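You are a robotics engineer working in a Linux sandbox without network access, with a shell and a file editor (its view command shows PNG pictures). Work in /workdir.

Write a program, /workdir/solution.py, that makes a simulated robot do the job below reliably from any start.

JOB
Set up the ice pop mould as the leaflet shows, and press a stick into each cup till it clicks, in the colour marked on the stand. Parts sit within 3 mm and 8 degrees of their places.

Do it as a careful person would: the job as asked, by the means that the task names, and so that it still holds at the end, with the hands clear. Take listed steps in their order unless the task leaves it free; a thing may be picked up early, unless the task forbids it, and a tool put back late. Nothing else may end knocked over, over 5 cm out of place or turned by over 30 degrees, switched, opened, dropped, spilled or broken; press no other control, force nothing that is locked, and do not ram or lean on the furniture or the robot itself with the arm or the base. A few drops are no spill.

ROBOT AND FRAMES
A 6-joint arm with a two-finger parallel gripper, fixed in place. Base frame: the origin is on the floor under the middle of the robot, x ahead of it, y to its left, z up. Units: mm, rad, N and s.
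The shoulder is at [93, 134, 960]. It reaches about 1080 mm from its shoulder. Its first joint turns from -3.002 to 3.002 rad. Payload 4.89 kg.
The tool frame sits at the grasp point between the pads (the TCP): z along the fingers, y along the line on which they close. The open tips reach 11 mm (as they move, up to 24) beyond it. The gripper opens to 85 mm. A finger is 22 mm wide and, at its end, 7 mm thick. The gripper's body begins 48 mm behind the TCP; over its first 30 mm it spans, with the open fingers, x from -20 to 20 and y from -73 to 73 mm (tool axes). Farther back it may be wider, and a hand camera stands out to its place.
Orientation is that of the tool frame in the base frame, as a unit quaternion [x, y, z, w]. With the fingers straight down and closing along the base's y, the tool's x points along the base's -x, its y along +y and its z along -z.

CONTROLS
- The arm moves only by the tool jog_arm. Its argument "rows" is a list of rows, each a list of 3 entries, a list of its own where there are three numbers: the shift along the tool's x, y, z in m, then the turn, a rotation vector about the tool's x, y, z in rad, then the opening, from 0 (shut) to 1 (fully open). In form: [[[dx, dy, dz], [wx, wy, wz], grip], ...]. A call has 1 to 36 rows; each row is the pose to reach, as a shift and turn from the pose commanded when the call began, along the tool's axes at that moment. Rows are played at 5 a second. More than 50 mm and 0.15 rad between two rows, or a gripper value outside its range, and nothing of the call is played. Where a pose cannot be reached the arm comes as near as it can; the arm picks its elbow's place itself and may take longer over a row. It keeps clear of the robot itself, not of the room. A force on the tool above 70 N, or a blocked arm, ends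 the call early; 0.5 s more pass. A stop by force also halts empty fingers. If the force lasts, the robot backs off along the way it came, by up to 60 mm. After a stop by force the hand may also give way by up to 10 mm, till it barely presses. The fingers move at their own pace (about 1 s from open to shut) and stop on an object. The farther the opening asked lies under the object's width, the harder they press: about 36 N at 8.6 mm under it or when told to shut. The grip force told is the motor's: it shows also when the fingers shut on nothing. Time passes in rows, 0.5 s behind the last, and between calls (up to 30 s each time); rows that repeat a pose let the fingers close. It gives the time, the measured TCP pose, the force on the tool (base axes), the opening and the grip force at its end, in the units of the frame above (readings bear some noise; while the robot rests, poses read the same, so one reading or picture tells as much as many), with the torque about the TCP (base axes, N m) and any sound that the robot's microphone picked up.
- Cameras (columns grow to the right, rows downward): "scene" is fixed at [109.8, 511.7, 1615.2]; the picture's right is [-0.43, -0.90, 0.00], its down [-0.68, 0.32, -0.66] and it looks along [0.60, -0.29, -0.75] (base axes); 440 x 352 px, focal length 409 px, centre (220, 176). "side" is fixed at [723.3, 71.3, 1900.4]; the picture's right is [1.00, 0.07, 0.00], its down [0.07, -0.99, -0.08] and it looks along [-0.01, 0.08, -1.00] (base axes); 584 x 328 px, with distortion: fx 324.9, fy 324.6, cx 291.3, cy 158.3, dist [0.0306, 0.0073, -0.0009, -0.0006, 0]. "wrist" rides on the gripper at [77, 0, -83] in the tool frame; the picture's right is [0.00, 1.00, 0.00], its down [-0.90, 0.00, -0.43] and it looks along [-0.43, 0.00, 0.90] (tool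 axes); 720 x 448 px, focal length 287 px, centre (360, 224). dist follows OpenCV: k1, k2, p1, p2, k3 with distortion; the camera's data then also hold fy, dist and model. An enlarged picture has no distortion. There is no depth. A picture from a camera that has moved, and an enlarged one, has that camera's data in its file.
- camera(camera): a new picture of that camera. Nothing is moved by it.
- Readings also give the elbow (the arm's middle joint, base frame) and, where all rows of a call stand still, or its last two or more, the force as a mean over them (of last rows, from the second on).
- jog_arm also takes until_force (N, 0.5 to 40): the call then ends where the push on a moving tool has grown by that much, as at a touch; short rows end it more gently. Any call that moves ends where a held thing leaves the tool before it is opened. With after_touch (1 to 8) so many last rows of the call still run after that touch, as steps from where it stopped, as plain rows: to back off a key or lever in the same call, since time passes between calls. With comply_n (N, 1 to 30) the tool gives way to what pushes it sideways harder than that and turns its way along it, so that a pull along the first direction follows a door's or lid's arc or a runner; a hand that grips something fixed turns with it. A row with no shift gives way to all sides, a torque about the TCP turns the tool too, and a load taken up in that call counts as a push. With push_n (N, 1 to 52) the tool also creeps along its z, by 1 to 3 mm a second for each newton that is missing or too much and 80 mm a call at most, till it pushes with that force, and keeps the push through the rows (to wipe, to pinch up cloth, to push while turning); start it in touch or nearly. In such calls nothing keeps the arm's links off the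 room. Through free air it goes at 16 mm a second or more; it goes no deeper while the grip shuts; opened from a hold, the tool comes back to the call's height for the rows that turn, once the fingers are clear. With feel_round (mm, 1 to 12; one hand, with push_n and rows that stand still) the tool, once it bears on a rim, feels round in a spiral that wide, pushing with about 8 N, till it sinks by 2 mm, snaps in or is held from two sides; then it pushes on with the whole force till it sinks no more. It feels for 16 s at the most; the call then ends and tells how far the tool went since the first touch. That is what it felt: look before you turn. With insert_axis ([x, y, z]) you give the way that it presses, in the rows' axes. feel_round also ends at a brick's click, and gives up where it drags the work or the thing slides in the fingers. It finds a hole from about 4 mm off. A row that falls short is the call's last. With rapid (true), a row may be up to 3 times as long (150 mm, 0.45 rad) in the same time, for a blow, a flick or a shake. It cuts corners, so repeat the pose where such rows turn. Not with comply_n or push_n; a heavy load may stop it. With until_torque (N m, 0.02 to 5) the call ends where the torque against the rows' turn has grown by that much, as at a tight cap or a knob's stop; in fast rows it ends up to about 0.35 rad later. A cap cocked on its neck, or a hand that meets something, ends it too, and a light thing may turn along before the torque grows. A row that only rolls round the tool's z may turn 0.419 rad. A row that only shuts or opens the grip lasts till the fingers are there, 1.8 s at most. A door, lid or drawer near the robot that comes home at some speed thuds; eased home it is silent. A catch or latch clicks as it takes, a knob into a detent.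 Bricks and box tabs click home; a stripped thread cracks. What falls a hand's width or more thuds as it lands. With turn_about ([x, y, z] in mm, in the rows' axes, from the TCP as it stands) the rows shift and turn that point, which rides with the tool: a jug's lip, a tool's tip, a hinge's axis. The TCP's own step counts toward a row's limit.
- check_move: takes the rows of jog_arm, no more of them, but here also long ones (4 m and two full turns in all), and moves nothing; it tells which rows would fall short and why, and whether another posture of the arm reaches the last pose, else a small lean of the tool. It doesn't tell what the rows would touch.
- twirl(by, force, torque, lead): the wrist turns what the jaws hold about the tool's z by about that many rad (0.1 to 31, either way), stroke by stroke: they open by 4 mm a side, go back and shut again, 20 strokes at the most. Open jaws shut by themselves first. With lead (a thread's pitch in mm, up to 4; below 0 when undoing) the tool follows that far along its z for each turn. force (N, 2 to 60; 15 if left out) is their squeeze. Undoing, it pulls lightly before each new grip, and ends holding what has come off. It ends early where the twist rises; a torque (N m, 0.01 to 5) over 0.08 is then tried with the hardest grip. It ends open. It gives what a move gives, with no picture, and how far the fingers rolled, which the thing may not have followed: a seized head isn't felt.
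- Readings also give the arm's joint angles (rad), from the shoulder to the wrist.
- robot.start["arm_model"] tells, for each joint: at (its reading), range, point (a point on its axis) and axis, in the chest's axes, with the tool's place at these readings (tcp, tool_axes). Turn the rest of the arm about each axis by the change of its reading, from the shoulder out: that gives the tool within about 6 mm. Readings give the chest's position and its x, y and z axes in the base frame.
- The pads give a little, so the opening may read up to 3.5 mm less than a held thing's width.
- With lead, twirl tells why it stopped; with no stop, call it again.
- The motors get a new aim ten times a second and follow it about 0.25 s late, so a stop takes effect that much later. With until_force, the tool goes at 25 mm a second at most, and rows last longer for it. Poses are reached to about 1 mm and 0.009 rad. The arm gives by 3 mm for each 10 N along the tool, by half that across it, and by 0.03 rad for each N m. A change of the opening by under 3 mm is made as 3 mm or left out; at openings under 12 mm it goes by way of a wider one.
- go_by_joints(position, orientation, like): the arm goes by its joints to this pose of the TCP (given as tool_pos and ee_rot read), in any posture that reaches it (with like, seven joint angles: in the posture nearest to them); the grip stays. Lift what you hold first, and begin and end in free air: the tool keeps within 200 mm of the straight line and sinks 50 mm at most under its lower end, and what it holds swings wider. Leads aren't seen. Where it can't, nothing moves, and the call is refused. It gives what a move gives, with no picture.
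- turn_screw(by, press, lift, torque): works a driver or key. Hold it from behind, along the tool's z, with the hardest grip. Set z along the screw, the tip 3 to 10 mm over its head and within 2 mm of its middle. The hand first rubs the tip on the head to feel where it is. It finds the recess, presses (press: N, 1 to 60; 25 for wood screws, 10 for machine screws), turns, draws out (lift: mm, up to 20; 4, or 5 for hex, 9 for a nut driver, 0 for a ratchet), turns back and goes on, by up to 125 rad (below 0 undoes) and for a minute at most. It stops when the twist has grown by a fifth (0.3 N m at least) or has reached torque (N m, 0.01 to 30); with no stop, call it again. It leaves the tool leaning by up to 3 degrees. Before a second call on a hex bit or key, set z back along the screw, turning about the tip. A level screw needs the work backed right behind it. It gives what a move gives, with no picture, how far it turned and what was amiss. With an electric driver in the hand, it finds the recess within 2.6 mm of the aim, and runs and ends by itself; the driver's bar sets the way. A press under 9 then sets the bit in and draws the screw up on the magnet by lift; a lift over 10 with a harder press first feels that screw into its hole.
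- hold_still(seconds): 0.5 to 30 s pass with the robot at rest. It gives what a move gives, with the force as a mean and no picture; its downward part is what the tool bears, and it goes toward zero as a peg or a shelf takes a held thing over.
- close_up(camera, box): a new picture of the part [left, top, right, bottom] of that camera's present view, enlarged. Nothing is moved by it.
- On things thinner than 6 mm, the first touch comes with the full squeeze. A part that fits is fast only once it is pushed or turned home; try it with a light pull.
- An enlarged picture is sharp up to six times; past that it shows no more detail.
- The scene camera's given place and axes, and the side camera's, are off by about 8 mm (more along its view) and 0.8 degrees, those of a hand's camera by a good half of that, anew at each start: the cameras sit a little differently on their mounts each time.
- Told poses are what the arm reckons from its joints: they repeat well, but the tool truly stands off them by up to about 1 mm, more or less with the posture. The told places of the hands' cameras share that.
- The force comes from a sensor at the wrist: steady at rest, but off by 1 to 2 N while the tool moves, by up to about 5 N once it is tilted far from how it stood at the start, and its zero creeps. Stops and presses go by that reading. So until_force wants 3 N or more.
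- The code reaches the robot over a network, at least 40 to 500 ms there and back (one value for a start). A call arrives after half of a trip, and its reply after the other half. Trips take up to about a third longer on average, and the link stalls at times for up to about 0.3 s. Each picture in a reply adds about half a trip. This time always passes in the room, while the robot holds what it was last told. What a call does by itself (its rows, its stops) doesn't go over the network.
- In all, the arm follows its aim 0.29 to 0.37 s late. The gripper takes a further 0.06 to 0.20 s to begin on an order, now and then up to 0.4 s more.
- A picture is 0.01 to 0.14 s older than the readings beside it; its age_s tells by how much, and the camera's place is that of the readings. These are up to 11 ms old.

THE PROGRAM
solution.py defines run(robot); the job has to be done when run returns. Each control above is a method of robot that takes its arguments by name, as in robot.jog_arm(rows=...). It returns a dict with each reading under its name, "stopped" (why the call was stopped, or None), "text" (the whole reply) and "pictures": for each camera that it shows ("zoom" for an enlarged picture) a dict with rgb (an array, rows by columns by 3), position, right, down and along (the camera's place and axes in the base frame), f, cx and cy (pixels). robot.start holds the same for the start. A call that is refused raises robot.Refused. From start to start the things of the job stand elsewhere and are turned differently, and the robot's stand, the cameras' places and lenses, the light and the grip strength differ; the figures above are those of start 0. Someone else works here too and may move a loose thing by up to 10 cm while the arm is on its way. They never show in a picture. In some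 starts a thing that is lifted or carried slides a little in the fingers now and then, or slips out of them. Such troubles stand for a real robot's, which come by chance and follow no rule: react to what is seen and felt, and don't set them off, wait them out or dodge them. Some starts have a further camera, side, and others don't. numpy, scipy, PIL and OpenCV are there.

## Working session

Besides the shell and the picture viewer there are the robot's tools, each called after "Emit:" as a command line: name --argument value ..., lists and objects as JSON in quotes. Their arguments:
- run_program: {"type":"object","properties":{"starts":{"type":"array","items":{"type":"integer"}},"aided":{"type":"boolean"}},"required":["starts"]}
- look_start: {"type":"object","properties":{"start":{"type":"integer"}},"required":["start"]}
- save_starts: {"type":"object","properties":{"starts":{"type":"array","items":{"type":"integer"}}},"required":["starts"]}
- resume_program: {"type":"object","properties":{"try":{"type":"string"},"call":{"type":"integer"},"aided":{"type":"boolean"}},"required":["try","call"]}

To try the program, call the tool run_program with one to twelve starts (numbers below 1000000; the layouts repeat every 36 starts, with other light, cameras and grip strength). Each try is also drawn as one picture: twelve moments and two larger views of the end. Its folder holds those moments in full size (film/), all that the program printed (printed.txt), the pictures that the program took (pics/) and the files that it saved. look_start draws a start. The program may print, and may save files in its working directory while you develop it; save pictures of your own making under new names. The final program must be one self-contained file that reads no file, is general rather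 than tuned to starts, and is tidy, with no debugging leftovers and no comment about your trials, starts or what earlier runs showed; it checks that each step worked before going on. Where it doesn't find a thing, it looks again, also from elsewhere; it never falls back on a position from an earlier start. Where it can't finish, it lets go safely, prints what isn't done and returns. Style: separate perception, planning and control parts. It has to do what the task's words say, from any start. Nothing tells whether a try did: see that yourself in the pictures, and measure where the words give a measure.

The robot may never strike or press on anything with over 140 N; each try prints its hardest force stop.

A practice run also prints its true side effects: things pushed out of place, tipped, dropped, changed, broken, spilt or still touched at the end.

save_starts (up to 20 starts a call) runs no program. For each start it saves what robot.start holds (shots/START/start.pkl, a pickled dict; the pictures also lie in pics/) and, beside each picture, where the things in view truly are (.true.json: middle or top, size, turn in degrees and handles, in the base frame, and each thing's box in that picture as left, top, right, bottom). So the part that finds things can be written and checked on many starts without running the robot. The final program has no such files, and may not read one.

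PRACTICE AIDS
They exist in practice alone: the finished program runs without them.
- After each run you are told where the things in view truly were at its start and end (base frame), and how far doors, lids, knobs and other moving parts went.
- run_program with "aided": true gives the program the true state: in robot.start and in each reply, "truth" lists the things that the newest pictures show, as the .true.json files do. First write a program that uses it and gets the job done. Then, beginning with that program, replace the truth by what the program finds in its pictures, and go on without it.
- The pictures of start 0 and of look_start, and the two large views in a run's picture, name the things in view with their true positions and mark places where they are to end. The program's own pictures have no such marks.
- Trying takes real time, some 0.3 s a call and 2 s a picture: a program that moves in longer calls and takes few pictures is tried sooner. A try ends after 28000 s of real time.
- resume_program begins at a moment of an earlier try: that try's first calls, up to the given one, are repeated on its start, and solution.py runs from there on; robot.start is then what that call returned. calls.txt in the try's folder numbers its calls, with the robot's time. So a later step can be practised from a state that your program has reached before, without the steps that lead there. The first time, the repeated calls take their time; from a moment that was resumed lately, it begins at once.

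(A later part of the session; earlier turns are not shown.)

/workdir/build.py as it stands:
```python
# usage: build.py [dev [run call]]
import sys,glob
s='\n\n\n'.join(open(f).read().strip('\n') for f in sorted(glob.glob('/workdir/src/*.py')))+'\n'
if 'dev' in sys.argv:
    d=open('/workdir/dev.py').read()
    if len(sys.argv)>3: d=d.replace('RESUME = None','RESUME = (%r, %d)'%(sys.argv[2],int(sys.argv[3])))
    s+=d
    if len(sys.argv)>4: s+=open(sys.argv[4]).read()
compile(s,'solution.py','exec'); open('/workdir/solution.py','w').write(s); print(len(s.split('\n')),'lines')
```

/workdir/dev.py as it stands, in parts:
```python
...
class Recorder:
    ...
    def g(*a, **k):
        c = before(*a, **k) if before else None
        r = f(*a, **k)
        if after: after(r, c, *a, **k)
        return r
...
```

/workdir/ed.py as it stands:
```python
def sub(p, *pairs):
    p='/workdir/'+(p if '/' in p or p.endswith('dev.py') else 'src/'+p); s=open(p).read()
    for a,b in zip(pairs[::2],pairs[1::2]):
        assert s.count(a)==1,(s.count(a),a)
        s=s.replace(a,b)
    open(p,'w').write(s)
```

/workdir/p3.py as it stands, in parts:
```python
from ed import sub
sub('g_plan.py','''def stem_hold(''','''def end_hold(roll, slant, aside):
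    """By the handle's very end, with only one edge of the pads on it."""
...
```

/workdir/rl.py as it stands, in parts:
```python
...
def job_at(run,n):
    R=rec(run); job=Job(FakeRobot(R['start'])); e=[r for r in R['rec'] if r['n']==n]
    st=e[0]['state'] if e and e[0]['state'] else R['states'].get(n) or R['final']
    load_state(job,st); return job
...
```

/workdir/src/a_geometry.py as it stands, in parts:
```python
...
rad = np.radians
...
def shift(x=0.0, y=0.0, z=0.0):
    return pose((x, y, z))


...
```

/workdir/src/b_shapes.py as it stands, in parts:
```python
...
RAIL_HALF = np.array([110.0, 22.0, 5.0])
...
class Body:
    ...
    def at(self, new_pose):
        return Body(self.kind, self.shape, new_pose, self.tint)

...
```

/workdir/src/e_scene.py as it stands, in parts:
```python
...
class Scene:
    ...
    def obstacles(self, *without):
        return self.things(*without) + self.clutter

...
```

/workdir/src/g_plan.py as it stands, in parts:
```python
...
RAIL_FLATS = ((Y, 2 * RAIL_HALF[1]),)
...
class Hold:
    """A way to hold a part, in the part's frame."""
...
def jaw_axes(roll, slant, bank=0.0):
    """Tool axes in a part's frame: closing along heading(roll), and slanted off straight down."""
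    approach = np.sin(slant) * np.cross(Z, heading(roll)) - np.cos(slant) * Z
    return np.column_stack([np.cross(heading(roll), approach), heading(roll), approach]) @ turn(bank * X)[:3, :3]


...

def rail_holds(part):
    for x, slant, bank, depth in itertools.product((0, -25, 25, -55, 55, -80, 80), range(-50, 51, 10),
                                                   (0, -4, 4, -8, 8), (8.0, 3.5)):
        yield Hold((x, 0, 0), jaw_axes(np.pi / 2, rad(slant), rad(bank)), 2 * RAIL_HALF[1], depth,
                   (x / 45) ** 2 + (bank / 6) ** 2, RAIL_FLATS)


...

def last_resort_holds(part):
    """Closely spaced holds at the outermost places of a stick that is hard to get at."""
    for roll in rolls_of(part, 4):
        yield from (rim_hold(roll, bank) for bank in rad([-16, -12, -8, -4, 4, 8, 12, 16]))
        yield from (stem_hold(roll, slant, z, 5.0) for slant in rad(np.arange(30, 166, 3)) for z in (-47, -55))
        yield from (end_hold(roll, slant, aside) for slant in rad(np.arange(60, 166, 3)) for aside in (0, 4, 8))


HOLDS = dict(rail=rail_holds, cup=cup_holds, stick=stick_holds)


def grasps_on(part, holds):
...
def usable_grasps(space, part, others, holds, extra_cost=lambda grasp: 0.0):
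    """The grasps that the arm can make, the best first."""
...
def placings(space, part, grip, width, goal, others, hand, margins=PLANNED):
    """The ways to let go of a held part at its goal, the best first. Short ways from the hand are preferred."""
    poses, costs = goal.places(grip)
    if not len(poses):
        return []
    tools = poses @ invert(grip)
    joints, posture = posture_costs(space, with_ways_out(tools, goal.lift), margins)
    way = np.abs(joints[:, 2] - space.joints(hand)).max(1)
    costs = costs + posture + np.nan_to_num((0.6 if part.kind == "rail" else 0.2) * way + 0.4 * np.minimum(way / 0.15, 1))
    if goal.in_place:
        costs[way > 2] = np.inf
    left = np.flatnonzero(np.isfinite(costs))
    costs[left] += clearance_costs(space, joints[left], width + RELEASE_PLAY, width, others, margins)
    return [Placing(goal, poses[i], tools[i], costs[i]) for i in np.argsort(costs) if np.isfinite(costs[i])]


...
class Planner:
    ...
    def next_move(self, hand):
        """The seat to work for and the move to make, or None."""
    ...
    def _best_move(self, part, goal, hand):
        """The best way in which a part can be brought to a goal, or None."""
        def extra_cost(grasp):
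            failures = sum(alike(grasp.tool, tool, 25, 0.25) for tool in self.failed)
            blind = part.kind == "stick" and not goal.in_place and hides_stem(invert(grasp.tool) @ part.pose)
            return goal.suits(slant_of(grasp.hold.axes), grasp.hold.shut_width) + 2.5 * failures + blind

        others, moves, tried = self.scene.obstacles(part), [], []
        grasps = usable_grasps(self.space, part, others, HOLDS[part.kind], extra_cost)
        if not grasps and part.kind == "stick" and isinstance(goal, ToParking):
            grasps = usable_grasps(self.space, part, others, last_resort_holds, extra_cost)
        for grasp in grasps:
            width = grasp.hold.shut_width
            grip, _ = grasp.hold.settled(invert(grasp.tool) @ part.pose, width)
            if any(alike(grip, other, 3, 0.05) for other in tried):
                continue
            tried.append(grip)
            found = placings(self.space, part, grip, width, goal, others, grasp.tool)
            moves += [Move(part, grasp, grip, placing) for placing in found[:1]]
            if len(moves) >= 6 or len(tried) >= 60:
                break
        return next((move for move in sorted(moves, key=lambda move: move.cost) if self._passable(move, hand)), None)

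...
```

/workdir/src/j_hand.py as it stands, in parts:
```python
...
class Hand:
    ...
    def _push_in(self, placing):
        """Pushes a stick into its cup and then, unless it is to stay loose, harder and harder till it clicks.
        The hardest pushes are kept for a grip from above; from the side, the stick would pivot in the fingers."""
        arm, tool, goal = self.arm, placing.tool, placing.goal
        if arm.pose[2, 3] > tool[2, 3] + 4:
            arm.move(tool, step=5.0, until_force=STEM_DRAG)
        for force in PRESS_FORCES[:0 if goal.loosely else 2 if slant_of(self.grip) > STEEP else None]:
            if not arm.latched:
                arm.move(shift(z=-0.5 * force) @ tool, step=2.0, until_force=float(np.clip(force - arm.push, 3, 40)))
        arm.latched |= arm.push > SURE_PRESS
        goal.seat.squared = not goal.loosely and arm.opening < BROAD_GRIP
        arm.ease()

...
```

```bash
cd /workdir && cp -r src src_bak3 && cat > /tmp/e.py <<'EOF'
import sys; sys.path.insert(0,'/workdir')
from ed import sub
sub('g_plan.py','''def rail_holds(part):
    for x, slant, bank, depth in itertools.product((0, -25, 25, -55, 55, -80, 80), range(-50, 51, 10),
                                                   (0, -4, 4, -8, 8), (8.0, 3.5)):
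        yield Hold((x, 0, 0), jaw_axes(np.pi / 2, rad(slant), rad(bank)), 2 * RAIL_HALF[1], depth,
                   (x / 45) ** 2 + (bank / 6) ** 2, RAIL_FLATS)
''','''def rail_holds(part, places=(0, 25, 55, 80), slant_step=10, most_bank=8):
    for x, slant, bank, depth in itertools.product(np.union1d(places, np.negative(places)), range(-50, 51, slant_step),
                                                   range(-most_bank, most_bank + 1, 4), (8.0, 3.5)):
        yield Hold((x, 0, 0), jaw_axes(np.pi / 2, rad(slant), rad(bank)), 2 * RAIL_HALF[1], depth,
                   (x / 45) ** 2 + (bank / 6) ** 2, RAIL_FLATS)


def last_rail_holds(part):
    """Closely spaced holds for a rail that is hard to get at."""
    return rail_holds(part, (12, 40, 55, 68, 80, 92), 5, 16)
''','def last_resort_holds(part):','def last_stick_holds(part):',
'''HOLDS = dict(rail=rail_holds, cup=cup_holds, stick=stick_holds)
''','''HOLDS = dict(rail=rail_holds, cup=cup_holds, stick=stick_holds)
LAST_HOLDS = dict(rail=last_rail_holds, stick=last_stick_holds)
''','''        if not grasps and part.kind == "stick" and isinstance(goal, ToParking):
            grasps = usable_grasps(self.space, part, others, last_resort_holds, extra_cost)
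''','''        if not grasps and (part.kind == "rail" or part.kind == "stick" and isinstance(goal, ToParking)):
            grasps = usable_grasps(self.space, part, others, LAST_HOLDS[part.kind], extra_cost)
''','''    costs = costs + posture + np.nan_to_num((0.6 if part.kind == "rail" else 0.2) * way + 0.4 * np.minimum(way / 0.15, 1))
''','''    way_costs = (0.6 if part.kind == "rail" else 0.2) * way + 0.4 * np.minimum(way / 0.15, 1)
    costs = costs + posture + np.nan_to_num(way_costs)
''')
sub('j_hand.py','shift(z=-0.5 * force) @ tool, step=2.0,','shift(z=-0.5 * force) @ tool, step=1.4,')
EOF
python3 /tmp/e.py && grep -n last_resort *.py src/*.py; python3 build.py dev && cat > t23.py <<'EOF'
exec(open('/workdir/rl.py').read())
run='026_start68'; job=job_at(run,63); sc=job.scene; sp=job.space; pl=job.planner
part=[p for p in sc.loose if p.kind=='rail'][0]; others=sc.obstacles(part)
def d(g):
    a=g.hold.axes; return 'x%d slant %.0f bank %.0f op %d c %.1f'%(g.hold.point[0],np.degrees(np.arctan2(a[0,2],-a[2,2])),np.degrees(np.arcsin(a[1,2])),g.opening,g.cost)
print('without rail',[d(g) for g in usable_grasps(sp,part,sc.obstacles(part,*sc.seated),rail_holds)[:4]])
t=time.time(); r=pl.next_move(job.arm.pose); print(time.time()-t, r and (r[0].name,d(r[1].grasp),type(r[1].goal).__name__))
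EOF
OMP_NUM_THREADS=1 python3 t23.py; cat tl.py | head -30
```

```text
p1.py:232:            grasps = usable_grasps(self.space, part, others, last_resort_holds)
p1.py:247:            grasps = usable_grasps(self.space, part, others, last_resort_holds, extra_cost)
solution.py:1366:def last_resort_holds(part):
solution.py:1765:            grasps = usable_grasps(self.space, part, others, last_resort_holds, extra_cost)
t7.py:6:        for H in (stick_holds,last_resort_holds):
t8.py:5:gs=grasps_on(part,last_resort_holds); print(len(gs))
t_reach.py:9:            if not g: g=usable_grasps(sp,p,[sc.board,sc.stand]+sc.clutter,last_resort_holds); tag='last '
2409 lines
without rail []
16.837519645690918 ('front rail', 'x-68 slant 20 bank -4 op 58 c 7.5', 'ToSeat')
# offline test helpers
import pickle,glob,sys,time,os
for _f in sorted(glob.glob('/workdir/src/*.py')): exec(compile(open(_f).read(),_f,'exec'))
np.set_printoptions(precision=2,suppress=True,linewidth=200)
from mont import mont
import lay
DEG=np.array([1,1,1,57.3,57.3,57.3])
def draw(view,bodies,scale=2,crop=None,others=()):
    im=cv2.resize(view.rgb[...,::-1],None,fx=scale,fy=scale,interpolation=cv2.INTER_CUBIC)
    for b in bodies:
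        if not len(b.shape.edges) or b.tint is None: continue
        m=match_edges(view,b,view.depths([o for o in list(bodies)+list(others) if o is not b]),1)
        if m is None: continue
        for a,f in zip(view.project(apply(b.pose,m.points))[0],m.found):
            cv2.circle(im,tuple(((a*scale-0.5)*8).astype(int)),8,(255,255,0) if f>0.5 else (255,0,255),-1,cv2.LINE_AA,3)
    if crop is not None:
        c=(view.project(crop[0])[0]*scale).astype(int); h=int(crop[1]*scale)
        im=cv2.copyMakeBorder(im,h,h,h,h,cv2.BORDER_CONSTANT); c=np.clip(c,0,view.size*scale); im=im[c[1]:c[1]+2*h,c[0]:c[0]+2*h]
    return im
def show(b): return '%s %s %s yaw %.0f tilt %.1f head %.0f'%(b.kind,b.tint,b.pose[:3,3].round(1),np.degrees(yaw_of(b.pose)),np.degrees(tilt_of(b.pose)),np.degrees(np.arctan2(b.pose[1,2],b.pose[0,2])))
SURVEYS={int(r.split('start')[1]):r for r in sorted(glob.glob('/workdir/runs/00[89]_*'))}
VERB=False
def DEBUG(*a):
    if VERB: print('   ',*[round(float(x),2) if isinstance(x,(float,np.floating)) else x for x in a])
EXTRA=0
```

Emit:
run_program --starts '[74,77,78,79,80,82,83,84,85,86,87,104]' --aided false

```text
start 74: the program ran to its end; ended at 1101 s after 417 calls; force stops 0; side effects: none; picture: runs/027_start74/film.png
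truly, at the start (base frame, mm): blue rail middle [725.0, 323.0, 766.0], turned -45.0 degrees; blue rail middle [1044.0, 4.0, 766.0], turned -45.0 degrees; mould cup middle [538.0, 358.0, 756.0], turned -126.0 degrees; mould cup middle [489.0, 303.0, 781.0], turned -40.0 degrees; mould cup middle [694.0, 62.0, 781.0], turned -129.0 degrees; mould cup middle [562.0, 197.0, 781.0], turned -152.0 degrees; mould cup middle [661.0, 279.0, 790.0], turned -45.0 degrees; mould cup middle [892.0, 257.0, 781.0], turned 26.0 degrees; red pop stick middle [1017.0, -235.0, 763.0], turned 171.0 degrees; yellow pop stick middle [740.0, -4.0, 763.0], turned 104.0 degrees; green pop stick middle [1122.0, 52.0, 763.0], turned -2.0 degrees; red pop stick middle [1076.0, -159.0, 763.0], turned 54.0 degrees; yellow pop stick middle [955.0, -14.0, 804.0], turned -45.0 degrees; green pop stick middle [953.0, -162.0, 763.0], turned 145.0 degrees
truly, at the end (base frame, mm): blue rail middle [836.0, 114.0, 828.0], turned -45.0 degrees; blue rail middle [790.0, 70.0, 828.0], turned -45.0 degrees; mould cup middle [829.0, 29.0, 804.0], turned 28.0 degrees; mould cup middle [751.0, 109.0, 804.0], turned -55.0 degrees; mould cup middle [796.0, 154.0, 804.0], turned -96.0 degrees; mould cup middle [875.0, 75.0, 804.0], turned 96.0 degrees; mould cup middle [836.0, 114.0, 804.0], turned -37.0 degrees; mould cup middle [790.0, 70.0, 804.0], turned -92.0 degrees; red pop stick middle [796.0, 154.0, 834.0], turned 136.0 degrees; yellow pop stick middle [789.0, 70.0, 834.0], turned 135.0 degrees; green pop stick middle [875.0, 75.0, 834.0], turned -45.0 degrees; red pop stick middle [750.0, 110.0, 833.0], turned 135.0 degrees; yellow pop stick middle [837.0, 113.0, 834.0], turned -44.0 degrees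; green pop stick middle [829.0, 30.0, 834.0], turned 135.0 degrees
The mould is set up.

start 77: the program ran to its end; ended at 987 s after 364 calls; force stops 0; side effects: none; picture: runs/027_start77/film.png
truly, at the start (base frame, mm): blue rail middle [584.0, 393.0, 766.0], turned -45.0 degrees; blue rail middle [902.0, 75.0, 766.0], turned -45.0 degrees; mould cup middle [356.0, 424.0, 781.0], turned 108.0 degrees; mould cup middle [457.0, 331.0, 790.0], turned 0.0 degrees; mould cup middle [469.0, 165.0, 781.0], turned -115.0 degrees; mould cup middle [470.0, 400.0, 790.0], turned -45.0 degrees; mould cup middle [444.0, 470.0, 781.0], turned 147.0 degrees; mould cup middle [757.0, 226.0, 790.0], turned -61.0 degrees; red pop stick middle [946.0, 125.0, 763.0], turned 90.0 degrees; yellow pop stick middle [724.0, -76.0, 763.0], turned -140.0 degrees; green pop stick middle [901.0, -135.0, 763.0], turned -109.0 degrees; red pop stick middle [950.0, -84.0, 762.0], turned 35.0 degrees; yellow pop stick middle [813.0, 57.0, 804.0], turned -45.0 degrees; green pop stick middle [780.0, -158.0, 763.0], turned -93.0 degrees
truly, at the end (base frame, mm): blue rail middle [695.0, 185.0, 828.0], turned -45.0 degrees; blue rail middle [649.0, 139.0, 828.0], turned -45.0 degrees; mould cup middle [649.0, 140.0, 804.0], turned 29.0 degrees; mould cup middle [695.0, 185.0, 804.0], turned -43.0 degrees; mould cup middle [610.0, 179.0, 804.0], turned -101.0 degrees; mould cup middle [735.0, 145.0, 804.0], turned -53.0 degrees; mould cup middle [689.0, 99.0, 804.0], turned 86.0 degrees; mould cup middle [655.0, 224.0, 804.0], turned -63.0 degrees; red pop stick middle [655.0, 224.0, 833.0], turned -45.0 degrees; yellow pop stick middle [650.0, 139.0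, 834.0], turned -46.0 degrees; green pop stick middle [689.0, 99.0, 834.0], turned -45.0 degrees; red pop stick middle [611.0, 179.0, 834.0], turned -45.0 degrees; yellow pop stick middle [696.0, 184.0, 834.0], turned -44.0 degrees; green pop stick middle [735.0, 144.0, 833.0], turned -44.0 degrees; mould stand middle [672.0, 163.0, 794.0], turned -45.0 degrees; mould board middle [697.0, 187.0, 775.0], turned -45.0 degrees
The mould is set up.

start 78: the program ran to its end; ended at 1119 s after 456 calls; force stops 0; side effects: none; picture: runs/027_start78/film.png
truly, at the start (base frame, mm): blue rail middle [690.0, 429.0, 766.0], turned -45.0 degrees; blue rail middle [1008.0, 111.0, 766.0], turned -45.0 degrees; mould cup middle [446.0, 373.0, 781.0], turned 151.0 degrees; mould cup middle [577.0, 441.0, 790.0], turned 7.0 degrees; mould cup middle [660.0, 309.0, 790.0], turned 26.0 degrees; mould cup middle [520.0, 487.0, 781.0], turned -153.0 degrees; mould cup middle [509.0, 274.0, 781.0], turned -141.0 degrees; mould cup middle [893.0, 261.0, 790.0], turned -21.0 degrees; red pop stick middle [926.0, -87.0, 763.0], turned -75.0 degrees; yellow pop stick middle [736.0, 109.0, 760.0], turned 35.0 degrees; green pop stick middle [1027.0, -105.0, 764.0], turned -79.0 degrees; red pop stick middle [1036.0, 181.0, 763.0], turned 171.0 degrees; yellow pop stick middle [919.0, 92.0, 804.0], turned -45.0 degrees; green pop stick middle [860.0, -24.0, 763.0], turned 121.0 degrees; folded orange t-shirt middle [287.0, 658.0, 771.0], turned -44.0 degrees; folded orange t-shirt middle [283.0, 659.0, 750.0], turned -46.0 degrees
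truly, at the end (base frame, mm): blue rail middle [800.0, 220.0, 828.0], turned -45.0 degrees; blue rail middle [755.0, 176.0, 828.0], turned -45.0 degrees; mould cup middle [715.0, 215.0, 804.0], turned 180.0 degrees; mould cup middle [839.0, 180.0, 804.0], turned -53.0 degrees; mould cup middle [759.0, 260.0, 804.0], turned 30.0 degrees; mould cup middle [754.0, 176.0, 804.0], turned -103.0 degrees; mould cup middle [800.0, 221.0, 804.0], turned 163.0 degrees; mould cup middle [795.0, 135.0, 804.0], turned -80.0 degrees; red pop stick middle [759.0, 260.0, 834.0], turned 135.0 degrees; yellow pop stick middle [754.0, 176.0, 834.0], turned -45.0 degrees; green pop stick middle [795.0, 135.0, 833.0], turned 135.0 degrees; red pop stick middle [716.0, 215.0, 833.0], turned -44.0 degrees; yellow pop stick middle [801.0, 221.0, 834.0], turned -46.0 degrees; green pop stick middle [838.0, 181.0, 834.0], turned 136.0 degrees
The mould is set up.

start 79: the program ran to its end; ended at 891 s after 364 calls; force stops 0; side effects: none; picture: runs/027_start79/film.png
truly, at the start (base frame, mm): blue rail middle [655.0, 393.0, 766.0], turned -45.0 degrees; blue rail middle [973.0, 75.0, 766.0], turned -45.0 degrees; mould cup middle [503.0, 442.0, 781.0], turned 47.0 degrees; mould cup middle [471.0, 280.0, 781.0], turned 80.0 degrees; mould cup middle [625.0, 115.0, 781.0], turned -179.0 degrees; mould cup middle [406.0, 382.0, 781.0], turned 152.0 degrees; mould cup middle [500.0, 366.0, 790.0], turned 125.0 degrees; mould cup middle [938.0, 218.0, 781.0], turned 2.0 degrees; red pop stick middle [814.0, -81.0, 763.0], turned -52.0 degrees; yellow pop stick middle [753.0, -32.0, 762.0], turned -86.0 degrees; green pop stick middle [1144.0, -37.0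, 762.0], turned 104.0 degrees; red pop stick middle [910.0, -155.0, 763.0], turned -76.0 degrees; yellow pop stick middle [884.0, 57.0, 804.0], turned -45.0 degrees; green pop stick middle [930.0, -24.0, 804.0], turned 116.0 degrees; mould stand middle [742.0, 163.0, 794.0], turned -45.0 degrees; mould board middle [767.0, 188.0, 775.0], turned -45.0 degrees
truly, at the end (base frame, mm): blue rail middle [765.0, 185.0, 828.0], turned -45.0 degrees; blue rail middle [720.0, 140.0, 828.0], turned 135.0 degrees; mould cup middle [682.0, 179.0, 804.0], turned 46.0 degrees; mould cup middle [765.0, 186.0, 804.0], turned 62.0 degrees; mould cup middle [725.0, 225.0, 804.0], turned -177.0 degrees; mould cup middle [720.0, 140.0, 804.0], turned 150.0 degrees; mould cup middle [805.0, 146.0, 804.0], turned 134.0 degrees; mould cup middle [760.0, 101.0, 804.0], turned -55.0 degrees; red pop stick middle [725.0, 225.0, 834.0], turned 135.0 degrees; yellow pop stick middle [721.0, 139.0, 833.0], turned -45.0 degrees; green pop stick middle [761.0, 101.0, 833.0], turned -45.0 degrees; red pop stick middle [682.0, 179.0, 833.0], turned 135.0 degrees; yellow pop stick middle [766.0, 185.0, 834.0], turned -45.0 degrees; green pop stick middle [805.0, 145.0, 834.0], turned 134.0 degrees; mould stand middle [743.0, 163.0, 794.0], turned -45.0 degrees
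The mould is set up.

start 80: the program ran to its end; ended at 1035 s after 382 calls; force stops 0; side effects: none; picture: runs/027_start80/film.png
truly, at the start (base frame, mm): blue rail middle [690.0, 358.0, 766.0], turned -45.0 degrees; blue rail middle [1008.0, 40.0, 766.0], turned -45.0 degrees; mould cup middle [515.0, 247.0, 781.0], turned -65.0 degrees; mould cup middle [473.0, 356.0, 781.0], turned 110.0 degrees; mould cup middle [849.0, 327.0, 781.0], turned 126.0 degrees; mould cup middle [564.0, 389.0, 790.0], turned 145.0 degrees; mould cup middle [626.0, 315.0, 790.0], turned -45.0 degrees; mould cup middle [603.0, 101.0, 781.0], turned -2.0 degrees; red pop stick middle [870.0, -113.0, 763.0], turned 178.0 degrees; yellow pop stick middle [707.0, 50.0, 763.0], turned -75.0 degrees; green pop stick middle [987.0, -94.0, 799.0], turned -89.0 degrees; red pop stick middle [1056.0, -126.0, 763.0], turned -99.0 degrees; yellow pop stick middle [761.0, -48.0, 763.0], turned 166.0 degrees; green pop stick middle [988.0, -199.0, 763.0], turned -112.0 degrees; mould stand middle [778.0, 127.0, 794.0], turned -45.0 degrees; mould board middle [803.0, 152.0, 775.0], turned -45.0 degrees
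truly, at the end (base frame, mm): blue rail middle [801.0, 150.0, 828.0], turned -45.0 degrees; blue rail middle [756.0, 104.0, 828.0], turned -45.0 degrees; mould cup middle [840.0, 111.0, 804.0], turned -115.0 degrees; mould cup middle [755.0, 105.0, 804.0], turned 160.0 degrees; mould cup middle [796.0, 64.0, 804.0], turned 47.0 degrees; mould cup middle [716.0, 144.0, 804.0], turned 107.0 degrees; mould cup middle [802.0, 150.0, 804.0], turned -88.0 degrees; mould cup middle [761.0, 190.0, 804.0], turned 38.0 degrees; red pop stick middle [760.0, 191.0, 833.0], turned 136.0 degrees; yellow pop stick middle [801.0, 150.0, 834.0], turned 135.0 degrees; green pop stick middle [841.0, 110.0, 833.0], turned -44.0 degrees; red pop stick middle [715.0, 145.0, 833.0], turned 135.0 degrees; yellow pop stick middle [755.0, 105.0, 833.0], turned -45.0 degrees; green pop stick middle [795.0, 64.0, 835.0], turned 135.0 degrees; mould stand middle [778.0, 127.0, 794.0], turned -45.0 degrees
The mould is set up.

start 82: the program ran to its end; ended at 1205 s after 466 calls; force stops 0; side effects: none; picture: runs/027_start82/film.png
truly, at the start (base frame, mm): blue rail middle [655.0, 252.0, 766.0], turned -45.0 degrees; blue rail middle [973.0, -66.0, 766.0], turned -45.0 degrees; mould cup middle [533.0, 339.0, 781.0], turned -151.0 degrees; mould cup middle [460.0, 160.0, 781.0], turned 151.0 degrees; mould cup middle [842.0, 169.0, 781.0], turned -39.0 degrees; mould cup middle [413.0, 231.0, 781.0], turned 148.0 degrees; mould cup middle [560.0, 247.0, 790.0], turned 48.0 degrees; mould cup middle [737.0, 263.0, 781.0], turned 111.0 degrees; red pop stick middle [936.0, -290.0, 763.0], turned 38.0 degrees; yellow pop stick middle [785.0, -159.0,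 763.0], turned -58.0 degrees; green pop stick middle [978.0, -234.0, 770.0], turned 124.0 degrees; red pop stick middle [942.0, 69.0, 763.0], turned -16.0 degrees; yellow pop stick middle [859.0, -109.0, 799.0], turned 141.0 degrees; green pop stick middle [854.0, -261.0, 763.0], turned -18.0 degrees
truly, at the end (base frame, mm): blue rail middle [764.0, 44.0, 828.0], turned -45.0 degrees; blue rail middle [719.0, -1.0, 828.0], turned 135.0 degrees; mould cup middle [679.0, 38.0, 804.0], turned 177.0 degrees; mould cup middle [758.0, -42.0, 804.0], turned 173.0 degrees; mould cup middle [803.0, 4.0, 804.0], turned -122.0 degrees; mould cup middle [718.0, -2.0, 804.0], turned 139.0 degrees; mould cup middle [765.0, 44.0, 804.0], turned -1.0 degrees; mould cup middle [726.0, 84.0, 804.0], turned 95.0 degrees; red pop stick middle [680.0, 38.0, 835.0], turned -45.0 degrees; yellow pop stick middle [717.0, -1.0, 834.0], turned 135.0 degrees; green pop stick middle [979.0, -233.0, 771.0], turned -144.0 degrees; red pop stick middle [726.0, 85.0, 833.0], turned 135.0 degrees; yellow pop stick middle [766.0, 44.0, 834.0], turned 135.0 degrees; green pop stick middle [802.0, 5.0, 834.0], turned 135.0 degrees; mould board middle [767.0, 46.0, 775.0], turned -45.0 degrees; mould stand middle [742.0, 21.0, 794.0], turned -45.0 degrees
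front right stick: a stick did not come up
front right stick: no way is found to bring a part there
Not done: front right stick.

start 83: the program ran to its end; ended at 1014 s after 416 calls; force stops 0; side effects: none; picture: runs/027_start83/film.png
truly, at the start (base frame, mm): blue rail middle [655.0, 252.0, 766.0], turned -45.0 degrees; blue rail middle [973.0, -66.0, 766.0], turned -45.0 degrees; mould cup middle [514.0, 175.0, 790.0], turned 16.0 degrees; mould cup middle [536.0, 257.0, 790.0], turned -51.0 degrees; mould cup middle [490.0, 77.0, 781.0], turned -104.0 degrees; mould cup middle [435.0, 139.0, 781.0], turned 70.0 degrees; mould cup middle [436.0, 263.0, 781.0], turned 98.0 degrees; mould cup middle [790.0, 136.0, 790.0], turned -9.0 degrees; red pop stick middle [858.0, -264.0, 763.0], turned 155.0 degrees; yellow pop stick middle [787.0, -202.0, 763.0], turned -21.0 degrees; green pop stick middle [925.0, -300.0, 763.0], turned 2.0 degrees; red pop stick middle [993.0, -268.0, 764.0], turned -81.0 degrees; yellow pop stick middle [711.0, -128.0, 763.0], turned 64.0 degrees; green pop stick middle [881.0, -180.0, 804.0], turned -45.0 degrees; orange t-shirt middle [522.0, 565.0, 777.0], its own corners (two of the hem, then the upper outer ends) [[465.0, 510.0, 742.0], [509.0, 569.0, 741.0], [622.0, 534.0, 741.0], [425.0, 586.0, 741.0]], the middle of its top edge [590.0, 615.0, 745.0], 19% lying open; folded orange t-shirt middle [252.0, 481.0, 771.0], turned -44.0 degrees
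truly, at the end (base frame, mm): blue rail middle [765.0, 44.0, 828.0], turned -45.0 degrees; blue rail middle [720.0, -2.0, 828.0], turned 135.0 degrees; mould cup middle [765.0, 43.0, 804.0], turned -97.0 degrees; mould cup middle [804.0, 4.0, 804.0], turned -90.0 degrees; mould cup middle [680.0, 39.0, 804.0], turned -58.0 degrees; mould cup middle [759.0, -43.0, 804.0], turned -42.0 degrees; mould cup middle [720.0, -3.0, 804.0], turned -17.0 degrees; mould cup middle [726.0, 84.0, 804.0], turned -3.0 degrees; red pop stick middle [726.0, 84.0, 834.0], turned 134.0 degrees; yellow pop stick middle [719.0, -3.0, 834.0], turned 135.0 degrees; green pop stick middle [758.0, -42.0, 834.0], turned 136.0 degrees; red pop stick middle [680.0, 38.0, 834.0], turned 135.0 degrees; yellow pop stick middle [765.0, 43.0, 833.0], turned 135.0 degrees; green pop stick middle [806.0, 4.0, 835.0], turned -44.0 degrees; mould board middle [767.0, 46.0, 775.0], turned -45.0 degrees; mould stand middle [743.0, 21.0, 794.0], turned -45.0 degrees
The mould is set up.

start 84: the program ran to its end; ended at 1267 s after 499 calls; force stops 0; side effects: none; picture: runs/027_start84/film.png
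truly, at the start (base frame, mm): blue rail middle [690.0, 287.0, 766.0], turned -45.0 degrees; blue rail middle [1008.0, -31.0, 766.0], turned -45.0 degrees; mould cup middle [544.0, 175.0, 781.0], turned -22.0 degrees; mould cup middle [441.0, 253.0, 781.0], turned 154.0 degrees; mould cup middle [593.0, 40.0, 781.0], turned -99.0 degrees; mould cup middle [564.0, 253.0, 790.0], turned -41.0 degrees; mould cup middle [528.0, 332.0, 781.0], turned 150.0 degrees; mould cup middle [910.0, 183.0, 781.0], turned 38.0 degrees; red pop stick middle [861.0, -164.0, 763.0], turned -28.0 degrees; yellow pop stick middle [724.0, -70.0, 763.0], turned -137.0 degrees; green pop stick middle [1100.0, -233.0, 763.0], turned -161.0 degrees; red pop stick middle [1011.0, -141.0, 804.0], turned -45.0 degrees; yellow pop stick middle [766.0, -127.0, 763.0], turned 105.0 degrees; green pop stick middle [1101.0, -154.0, 763.0], turned 59.0 degrees; mould stand middle [778.0, 57.0, 794.0], turned -45.0 degrees; mould board middle [803.0, 81.0, 775.0], turned -45.0 degrees
truly, at the end (base frame, mm): blue rail middle [801.0, 79.0, 828.0], turned -45.0 degrees; blue rail middle [755.0, 34.0, 828.0], turned -45.0 degrees; mould cup middle [801.0, 78.0, 804.0], turned -59.0 degrees; mould cup middle [755.0, 34.0, 804.0], turned 76.0 degrees; mould cup middle [762.0, 119.0, 804.0], turned -54.0 degrees; mould cup middle [841.0, 38.0, 804.0], turned 14.0 degrees; mould cup middle [716.0, 73.0, 804.0], turned 146.0 degrees; mould cup middle [796.0, -4.0, 804.0], turned 101.0 degrees; red pop stick middle [715.0, 74.0, 834.0], turned 135.0 degrees; yellow pop stick middle [801.0, 78.0, 834.0], turned 136.0 degrees; green pop stick middle [796.0, -5.0, 833.0], turned -46.0 degrees; red pop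 stick middle [762.0, 118.0, 833.0], turned -44.0 degrees; yellow pop stick middle [755.0, 34.0, 834.0], turned -45.0 degrees; green pop stick middle [841.0, 37.0, 833.0], turned -45.0 degrees; mould board middle [803.0, 81.0, 775.0], turned -45.0 degrees; mould stand middle [778.0, 57.0, 794.0], turned -45.0 degrees
back middle cup: the move was cut short
back right cup: the move was cut short
front middle stick: the move was cut short
The mould is set up.

start 85: the program ran to its end; ended at 999 s after 392 calls; force stops 0; side effects: none; picture: runs/027_start85/film.png
truly, at the start (base frame, mm): blue rail middle [619.0, 287.0, 766.0], turned -45.0 degrees; blue rail middle [938.0, -31.0, 766.0], turned -45.0 degrees; mould cup middle [478.0, 359.0, 781.0], turned 82.0 degrees; mould cup middle [390.0, 240.0, 781.0], turned -15.0 degrees; mould cup middle [513.0, 82.0, 781.0], turned -17.0 degrees; mould cup middle [426.0, 139.0, 781.0], turned 48.0 degrees; mould cup middle [517.0, 294.0, 790.0], turned -17.0 degrees; mould cup middle [699.0, 338.0, 781.0], turned 2.0 degrees; red pop stick middle [988.0, -184.0, 763.0], turned -144.0 degrees; yellow pop stick middle [813.0, -44.0, 804.0], turned 63.0 degrees; green pop stick middle [833.0, -264.0, 763.0], turned -46.0 degrees; red pop stick middle [786.0, -224.0, 763.0], turned 77.0 degrees; yellow pop stick middle [614.0, 5.0, 763.0], turned 117.0 degrees; green pop stick middle [827.0, -164.0, 804.0], turned 166.0 degrees; mould stand middle [707.0, 57.0, 794.0], turned -45.0 degrees; mould board middle [732.0, 81.0, 775.0], turned -45.0 degrees
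truly, at the end (base frame, mm): blue rail middle [731.0, 79.0, 828.0], turned -45.0 degrees; blue rail middle [685.0, 34.0, 828.0], turned -45.0 degrees; mould cup middle [686.0, 34.0, 804.0], turned 67.0 degrees; mould cup middle [646.0, 74.0, 804.0], turned -61.0 degrees; mould cup middle [730.0, 79.0, 804.0], turned 18.0 degrees; mould cup middle [725.0, -6.0, 804.0], turned -12.0 degrees; mould cup middle [770.0, 39.0, 804.0], turned -18.0 degrees; mould cup middle [691.0, 119.0, 804.0], turned 58.0 degrees; red pop stick middle [646.0, 74.0, 833.0], turned 135.0 degrees; yellow pop stick middle [731.0, 78.0, 833.0], turned 135.0 degrees; green pop stick middle [726.0, -6.0, 834.0], turned -45.0 degrees; red pop stick middle [692.0, 118.0, 834.0], turned -45.0 degrees; yellow pop stick middle [686.0, 33.0, 834.0], turned -45.0 degrees; green pop stick middle [770.0, 39.0, 834.0], turned 136.0 degrees; mould stand middle [707.0, 57.0, 794.0], turned -45.0 degrees; mould board middle [732.0, 81.0, 775.0], turned -45.0 degrees
The mould is set up.

start 86: the program ran to its end; ended at 1175 s after 442 calls; force stops 0; side effects: none; picture: runs/027_start86/film.png
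truly, at the start (base frame, mm): blue rail middle [725.0, 393.0, 766.0], turned -45.0 degrees; blue rail middle [1044.0, 75.0, 766.0], turned -45.0 degrees; mould cup middle [501.0, 320.0, 756.0], turned -55.0 degrees; mould cup middle [664.0, 363.0, 790.0], turned -42.0 degrees; mould cup middle [665.0, 115.0, 781.0], turned 139.0 degrees; mould cup middle [555.0, 479.0, 781.0], turned -85.0 degrees; mould cup middle [527.0, 414.0, 781.0], turned 59.0 degrees; mould cup middle [944.0, 267.0, 781.0], turned -49.0 degrees; red pop stick middle [976.0, -12.0, 799.0], turned 170.0 degrees; yellow pop stick middle [906.0, 8.0, 804.0], turned -45.0 degrees; green pop stick middle [1084.0, -89.0, 763.0], turned -140.0 degrees; red pop stick middle [980.0, -163.0, 763.0], turned 167.0 degrees; yellow pop stick middle [761.0, 20.0, 763.0], turned 150.0 degrees; green pop stick middle [876.0, -74.0, 763.0], turned 83.0 degrees; folded orange t-shirt middle [322.0, 622.0, 771.0], turned -44.0 degrees; folded orange t-shirt middle [319.0, 623.0, 750.0], turned -46.0 degrees
truly, at the end (base frame, mm): blue rail middle [836.0, 185.0, 828.0], turned -45.0 degrees; blue rail middle [791.0, 140.0, 828.0], turned -45.0 degrees; mould cup middle [832.0, 100.0, 804.0], turned 112.0 degrees; mould cup middle [836.0, 184.0, 804.0], turned -87.0 degrees; mould cup middle [797.0, 225.0, 804.0], turned 177.0 degrees; mould cup middle [752.0, 178.0, 804.0], turned -96.0 degrees; mould cup middle [876.0, 145.0, 804.0], turned -64.0 degrees; mould cup middle [791.0, 140.0, 804.0], turned -118.0 degrees; red pop stick middle [798.0, 225.0, 834.0], turned 135.0 degrees; yellow pop stick middle [836.0, 185.0, 834.0], turned -46.0 degrees; green pop stick middle [876.0, 145.0, 834.0], turned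 135.0 degrees; red pop stick middle [752.0, 178.0, 833.0], turned 135.0 degrees; yellow pop stick middle [791.0, 139.0, 834.0], turned 136.0 degrees; green pop stick middle [832.0, 99.0, 833.0], turned -45.0 degrees
The mould is set up.

start 87: the program ran to its end; ended at 1005 s after 382 calls; force stops 0; side effects: none; picture: runs/027_start87/film.png
truly, at the start (base frame, mm): blue rail middle [619.0, 358.0, 766.0], turned -45.0 degrees; blue rail middle [938.0, 40.0, 766.0], turned -45.0 degrees; mould cup middle [368.0, 291.0, 781.0], turned 155.0 degrees; mould cup middle [452.0, 216.0, 781.0], turned -31.0 degrees; mould cup middle [796.0, 291.0, 781.0], turned 177.0 degrees; mould cup middle [397.0, 363.0, 756.0], turned -145.0 degrees; mould cup middle [503.0, 455.0, 781.0], turned -50.0 degrees; mould cup middle [846.0, 207.0, 781.0], turned 81.0 degrees; red pop stick middle [983.0, -122.0, 762.0], turned -130.0 degrees; yellow pop stick middle [673.0, -15.0, 763.0], turned 54.0 degrees; green pop stick middle [843.0, -190.0, 763.0], turned -129.0 degrees; red pop stick middle [940.0, -71.0, 804.0], turned -45.0 degrees; yellow pop stick middle [849.0, 21.0, 804.0], turned -45.0 degrees; green pop stick middle [941.0, -174.0, 759.0], turned -3.0 degrees; mould stand middle [707.0, 127.0, 794.0], turned -45.0 degrees
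truly, at the end (base frame, mm): blue rail middle [730.0, 149.0, 828.0], turned -45.0 degrees; blue rail middle [685.0, 104.0, 828.0], turned -45.0 degrees; mould cup middle [685.0, 104.0, 804.0], turned 103.0 degrees; mould cup middle [731.0, 149.0, 804.0], turned -80.0 degrees; mould cup middle [691.0, 189.0, 804.0], turned -166.0 degrees; mould cup middle [726.0, 65.0, 804.0], turned 73.0 degrees; mould cup middle [646.0, 143.0, 804.0], turned -106.0 degrees; mould cup middle [770.0, 109.0, 804.0], turned 88.0 degrees; red pop stick middle [647.0, 143.0, 834.0], turned 136.0 degrees; yellow pop stick middle [685.0, 103.0, 834.0], turned -44.0 degrees; green pop stick middle [770.0, 109.0, 834.0], turned -45.0 degrees; red pop stick middle [691.0, 188.0, 834.0], turned -44.0 degrees; yellow pop stick middle [731.0, 148.0, 834.0], turned -44.0 degrees; green pop stick middle [726.0, 65.0, 833.0], turned 135.0 degrees; mould stand middle [707.0, 127.0, 794.0], turned -45.0 degrees
The mould is set up.

start 104: the program ran to its end; ended at 978 s after 396 calls; force stops 0; side effects: none; picture: runs/027_start104/film.png
truly, at the start (base frame, mm): blue rail middle [725.0, 393.0, 766.0], turned -45.0 degrees; blue rail middle [1044.0, 75.0, 766.0], turned -45.0 degrees; mould cup middle [562.0, 482.0, 781.0], turned 177.0 degrees; mould cup middle [500.0, 306.0, 781.0], turned 45.0 degrees; mould cup middle [680.0, 320.0, 790.0], turned -58.0 degrees; mould cup middle [587.0, 247.0, 781.0], turned -58.0 degrees; mould cup middle [469.0, 371.0, 781.0], turned -177.0 degrees; mould cup middle [780.0, 448.0, 781.0], turned -97.0 degrees; red pop stick middle [1072.0, 167.0, 763.0], turned 30.0 degrees; yellow pop stick middle [826.0, -25.0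, 763.0], turned 161.0 degrees; green pop stick middle [937.0, -119.0, 763.0], turned 92.0 degrees; red pop stick middle [1009.0, -132.0, 763.0], turned -153.0 degrees; yellow pop stick middle [955.0, 57.0, 804.0], turned -45.0 degrees; green pop stick middle [870.0, -84.0, 763.0], turned 145.0 degrees
truly, at the end (base frame, mm): blue rail middle [835.0, 185.0, 828.0], turned -45.0 degrees; blue rail middle [790.0, 140.0, 828.0], turned 135.0 degrees; mould cup middle [790.0, 141.0, 804.0], turned 177.0 degrees; mould cup middle [874.0, 146.0, 804.0], turned -54.0 degrees; mould cup middle [794.0, 225.0, 804.0], turned -74.0 degrees; mould cup middle [835.0, 185.0, 804.0], turned -85.0 degrees; mould cup middle [750.0, 179.0, 804.0], turned 126.0 degrees; mould cup middle [828.0, 101.0, 804.0], turned 156.0 degrees; red pop stick middle [749.0, 180.0, 833.0], turned 135.0 degrees; yellow pop stick middle [791.0, 141.0, 833.0], turned -45.0 degrees; green pop stick middle [827.0, 101.0, 835.0], turned 135.0 degrees; red pop stick middle [794.0, 226.0, 833.0], turned 135.0 degrees; yellow pop stick middle [835.0, 185.0, 834.0], turned -45.0 degrees; green pop stick middle [873.0, 146.0, 835.0], turned 135.0 degrees
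The mould is set up.
```

```bash
cd /workdir && cat lg.sh; ./lg.sh 027_start82 | tail -40 | cut -c1-260
```

```text
#!/bin/bash
# lg.sh RUN [from to]
f=$(ls -d /workdir/runs/$1)/dev.log
if [ -z "$2" ]; then grep -E "ADVANCE|FALLBACK|SETBACK|NO MOVE|END|Error|thud|pop" $f | sed -e 's/ t [0-9.]* cpu [0-9]* |/ |/' -e 's/ADVANCE //' -e 's/  */ /g' | cut -c1-160; else awk -F'[][]' -v a=$2 -v b=$3 '($2>=a && $2<=b)' $f | grep -v "^\[[0-9]*\]       [a-z]" | sed -e 's/ t [0-9.]* / /' -e 's/  */ /g' -e "s/'until_force'://" | cut -c1-170; fi
[25] back rail | rail blue [-225.4 101.7 26.2] yaw -0.0 tilt 0.1 head 100 -> ToSeat cost 0.4+0.6 w 44/58 slant 0 lean 0/0
[41] front rail | rail blue [225.2 101.5 26.2] yaw -0.0 tilt 0.4 head -92 -> ToSeat cost 4.5+3.5 w 44/58 slant 13 lean 13/10
[58] back left cup | cup white [-174.9 167.2 0.9] yaw -118.4 tilt 0.1 head -149 -> ToSeat cost 0.4+2.0 w 39/54 slant 0 lean 0/0
[74] back middle cup | cup white [-289.1 31.5 9.8] yaw -40.9 tilt 0.1 head 88 -> ToSeat cost 0.4+2.1 w 39/54 slant 0 lean 0/0
[90] back right cup | cup white [-34.1 175.8 0.7] yaw -76.0 tilt 0.3 head -100 -> ToSeat cost 0.4+2.0 w 39/54 slant 0 lean 0/0
[106] front left cup | cup white [-373.3 77.4 0.7] yaw 14.0 tilt 0.2 head 11 -> ToSeat cost 0.4+2.1 w 39/54 slant 0 lean 0/0
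[123] front middle cup | cup white [-381.2 -84.9 0.9] yaw -69.0 tilt 0.3 head 32 -> ToSeat cost 0.4+2.1 w 39/54 slant 0 lean 0/0
[139] front right cup | cup white [-298. -101.8 0.6] yaw -140.3 tilt 0.2 head 97 -> ToSeat cost 0.4+2.2 w 39/54 slant 0 lean 0/0
[177] back left stick | stick red [117.2 181.3 20.4] yaw -154.2 tilt 107.0 head 29 -> ToParking cost 0.8+1.9 w 12/40 slant 112 lean 6/6
[194] back left stick | stick red [-119.9 225.3 17.7] yaw 153.9 tilt 107.5 head -30 -> ToSeat cost 3.9+2.0 w 12/40 slant 52 lean 55/53
[213] back left stick | stick red [-55.9 32.5 108. ] yaw 0.2 tilt 0.8 head 2 -> ToSeat in place cost 0.3+0.5 w 12/26 slant 0 lean 1/0
[226] back middle stick | stick yellow [174.8 -9.9 72.1] yaw 6.0 tilt 1.0 head -134 -> ToSeat cost 0.4+0.5 w 12/26 slant 0 lean 1/0
[244] back right stick | stick green [ 288.9 -115.7 19.2] yaw 37.8 tilt 106.5 head 27 -> ToParking stem cost 2.7+2.5 w 6/24 slant 112 lean 15/6
[260] back right stick | stick green [-80. 185.4 16.8] yaw 151.9 tilt 105.8 head 150 -> ToSeat loosely cost 3.4+2.6 w 12/40 slant 67 lean 38/67
[276] back right stick | stick green [ 57.6 41.8 105.1] yaw -104.6 tilt 5.2 head 85 -> ToSeat in place cost 0.4+0.8 w 12/26 slant 0 lean 5/0
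[279] SETBACK the stick lies otherwise than it seemed
[279] back right stick | stick green [ 55.6 33.5 103.7] yaw -103.9 tilt 2.9 head 91 -> ToSeat in place cost 0.4+0.8 w 12/26 slant 0 lean 3/0
[289] front left stick | stick red [358.1 -71.7 20.6] yaw 146.7 tilt 104.9 head 83 -> ToParking stem cost 2.9+2.4 w 5/24 slant 112 lean 16/6
[305] front left stick | stick red [-80.1 185.4 16.3] yaw 151.9 tilt 105.5 head 149 -> ToSeat loosely cost 3.5+2.6 w 12/40 slant 67 lean 38/67
[322] front left stick | stick red [-62.9 -27.3 106.1] yaw -28.2 tilt 3.0 head -151 -> ToSeat in place cost 0.3+0.6 w 12/26 slant 0 lean 3/0
[325] SETBACK the stick lies otherwise than it seemed
[325] front left stick | stick red [-55.4 -30.7 105.7] yaw -23.0 tilt 2.1 head 133 -> ToSeat in place cost 0.3+0.6 w 12/26 slant 0 lean 2/0
[335] front middle stick | stick yellow [168.8 -99.6 20.1] yaw -3.3 tilt 107.2 head -13 -> ToSeat loosely cost 7.3+3.1 w 18/24 slant 75 lean 35/75
[351] front middle stick | stick yellow [ -0.8 -0.3 109.2] yaw -94.5 tilt 1.8 head -165 -> ToSeat cost 0.3+0.8 w 12/26 slant 0 lean 2/0
[354] SETBACK the stick lies otherwise than it seemed
[354] front right stick | stick green [334.7 -13.7 29.8] yaw -100.1 tilt 92.8 head -177 -> ToParking stem cost 3.6+2.5 w 6/24 slant 82 lean 32/24
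[357] SETBACK the stick lies otherwise than it seemed
[357] front right stick | stick green [350.9 -9.1 25.3] yaw 14.8 tilt 86.9 head -170 -> ToParking stem cost 3.8+2.6 w 9/24 slant 82 lean 45/24
[365] SETBACK a stick did not come up
[389] front middle stick | stick yellow [ 0.2 -31. 109. ] yaw 88.9 tilt 4.9 head 112 -> ToSeat in place cost 0.3+0.8 w 12/26 slant 0 lean 5/0
[401] NO MOVE
[423] NO MOVE
[445] NO MOVE
[466] NO MOVE
[466] END cpu 250
```

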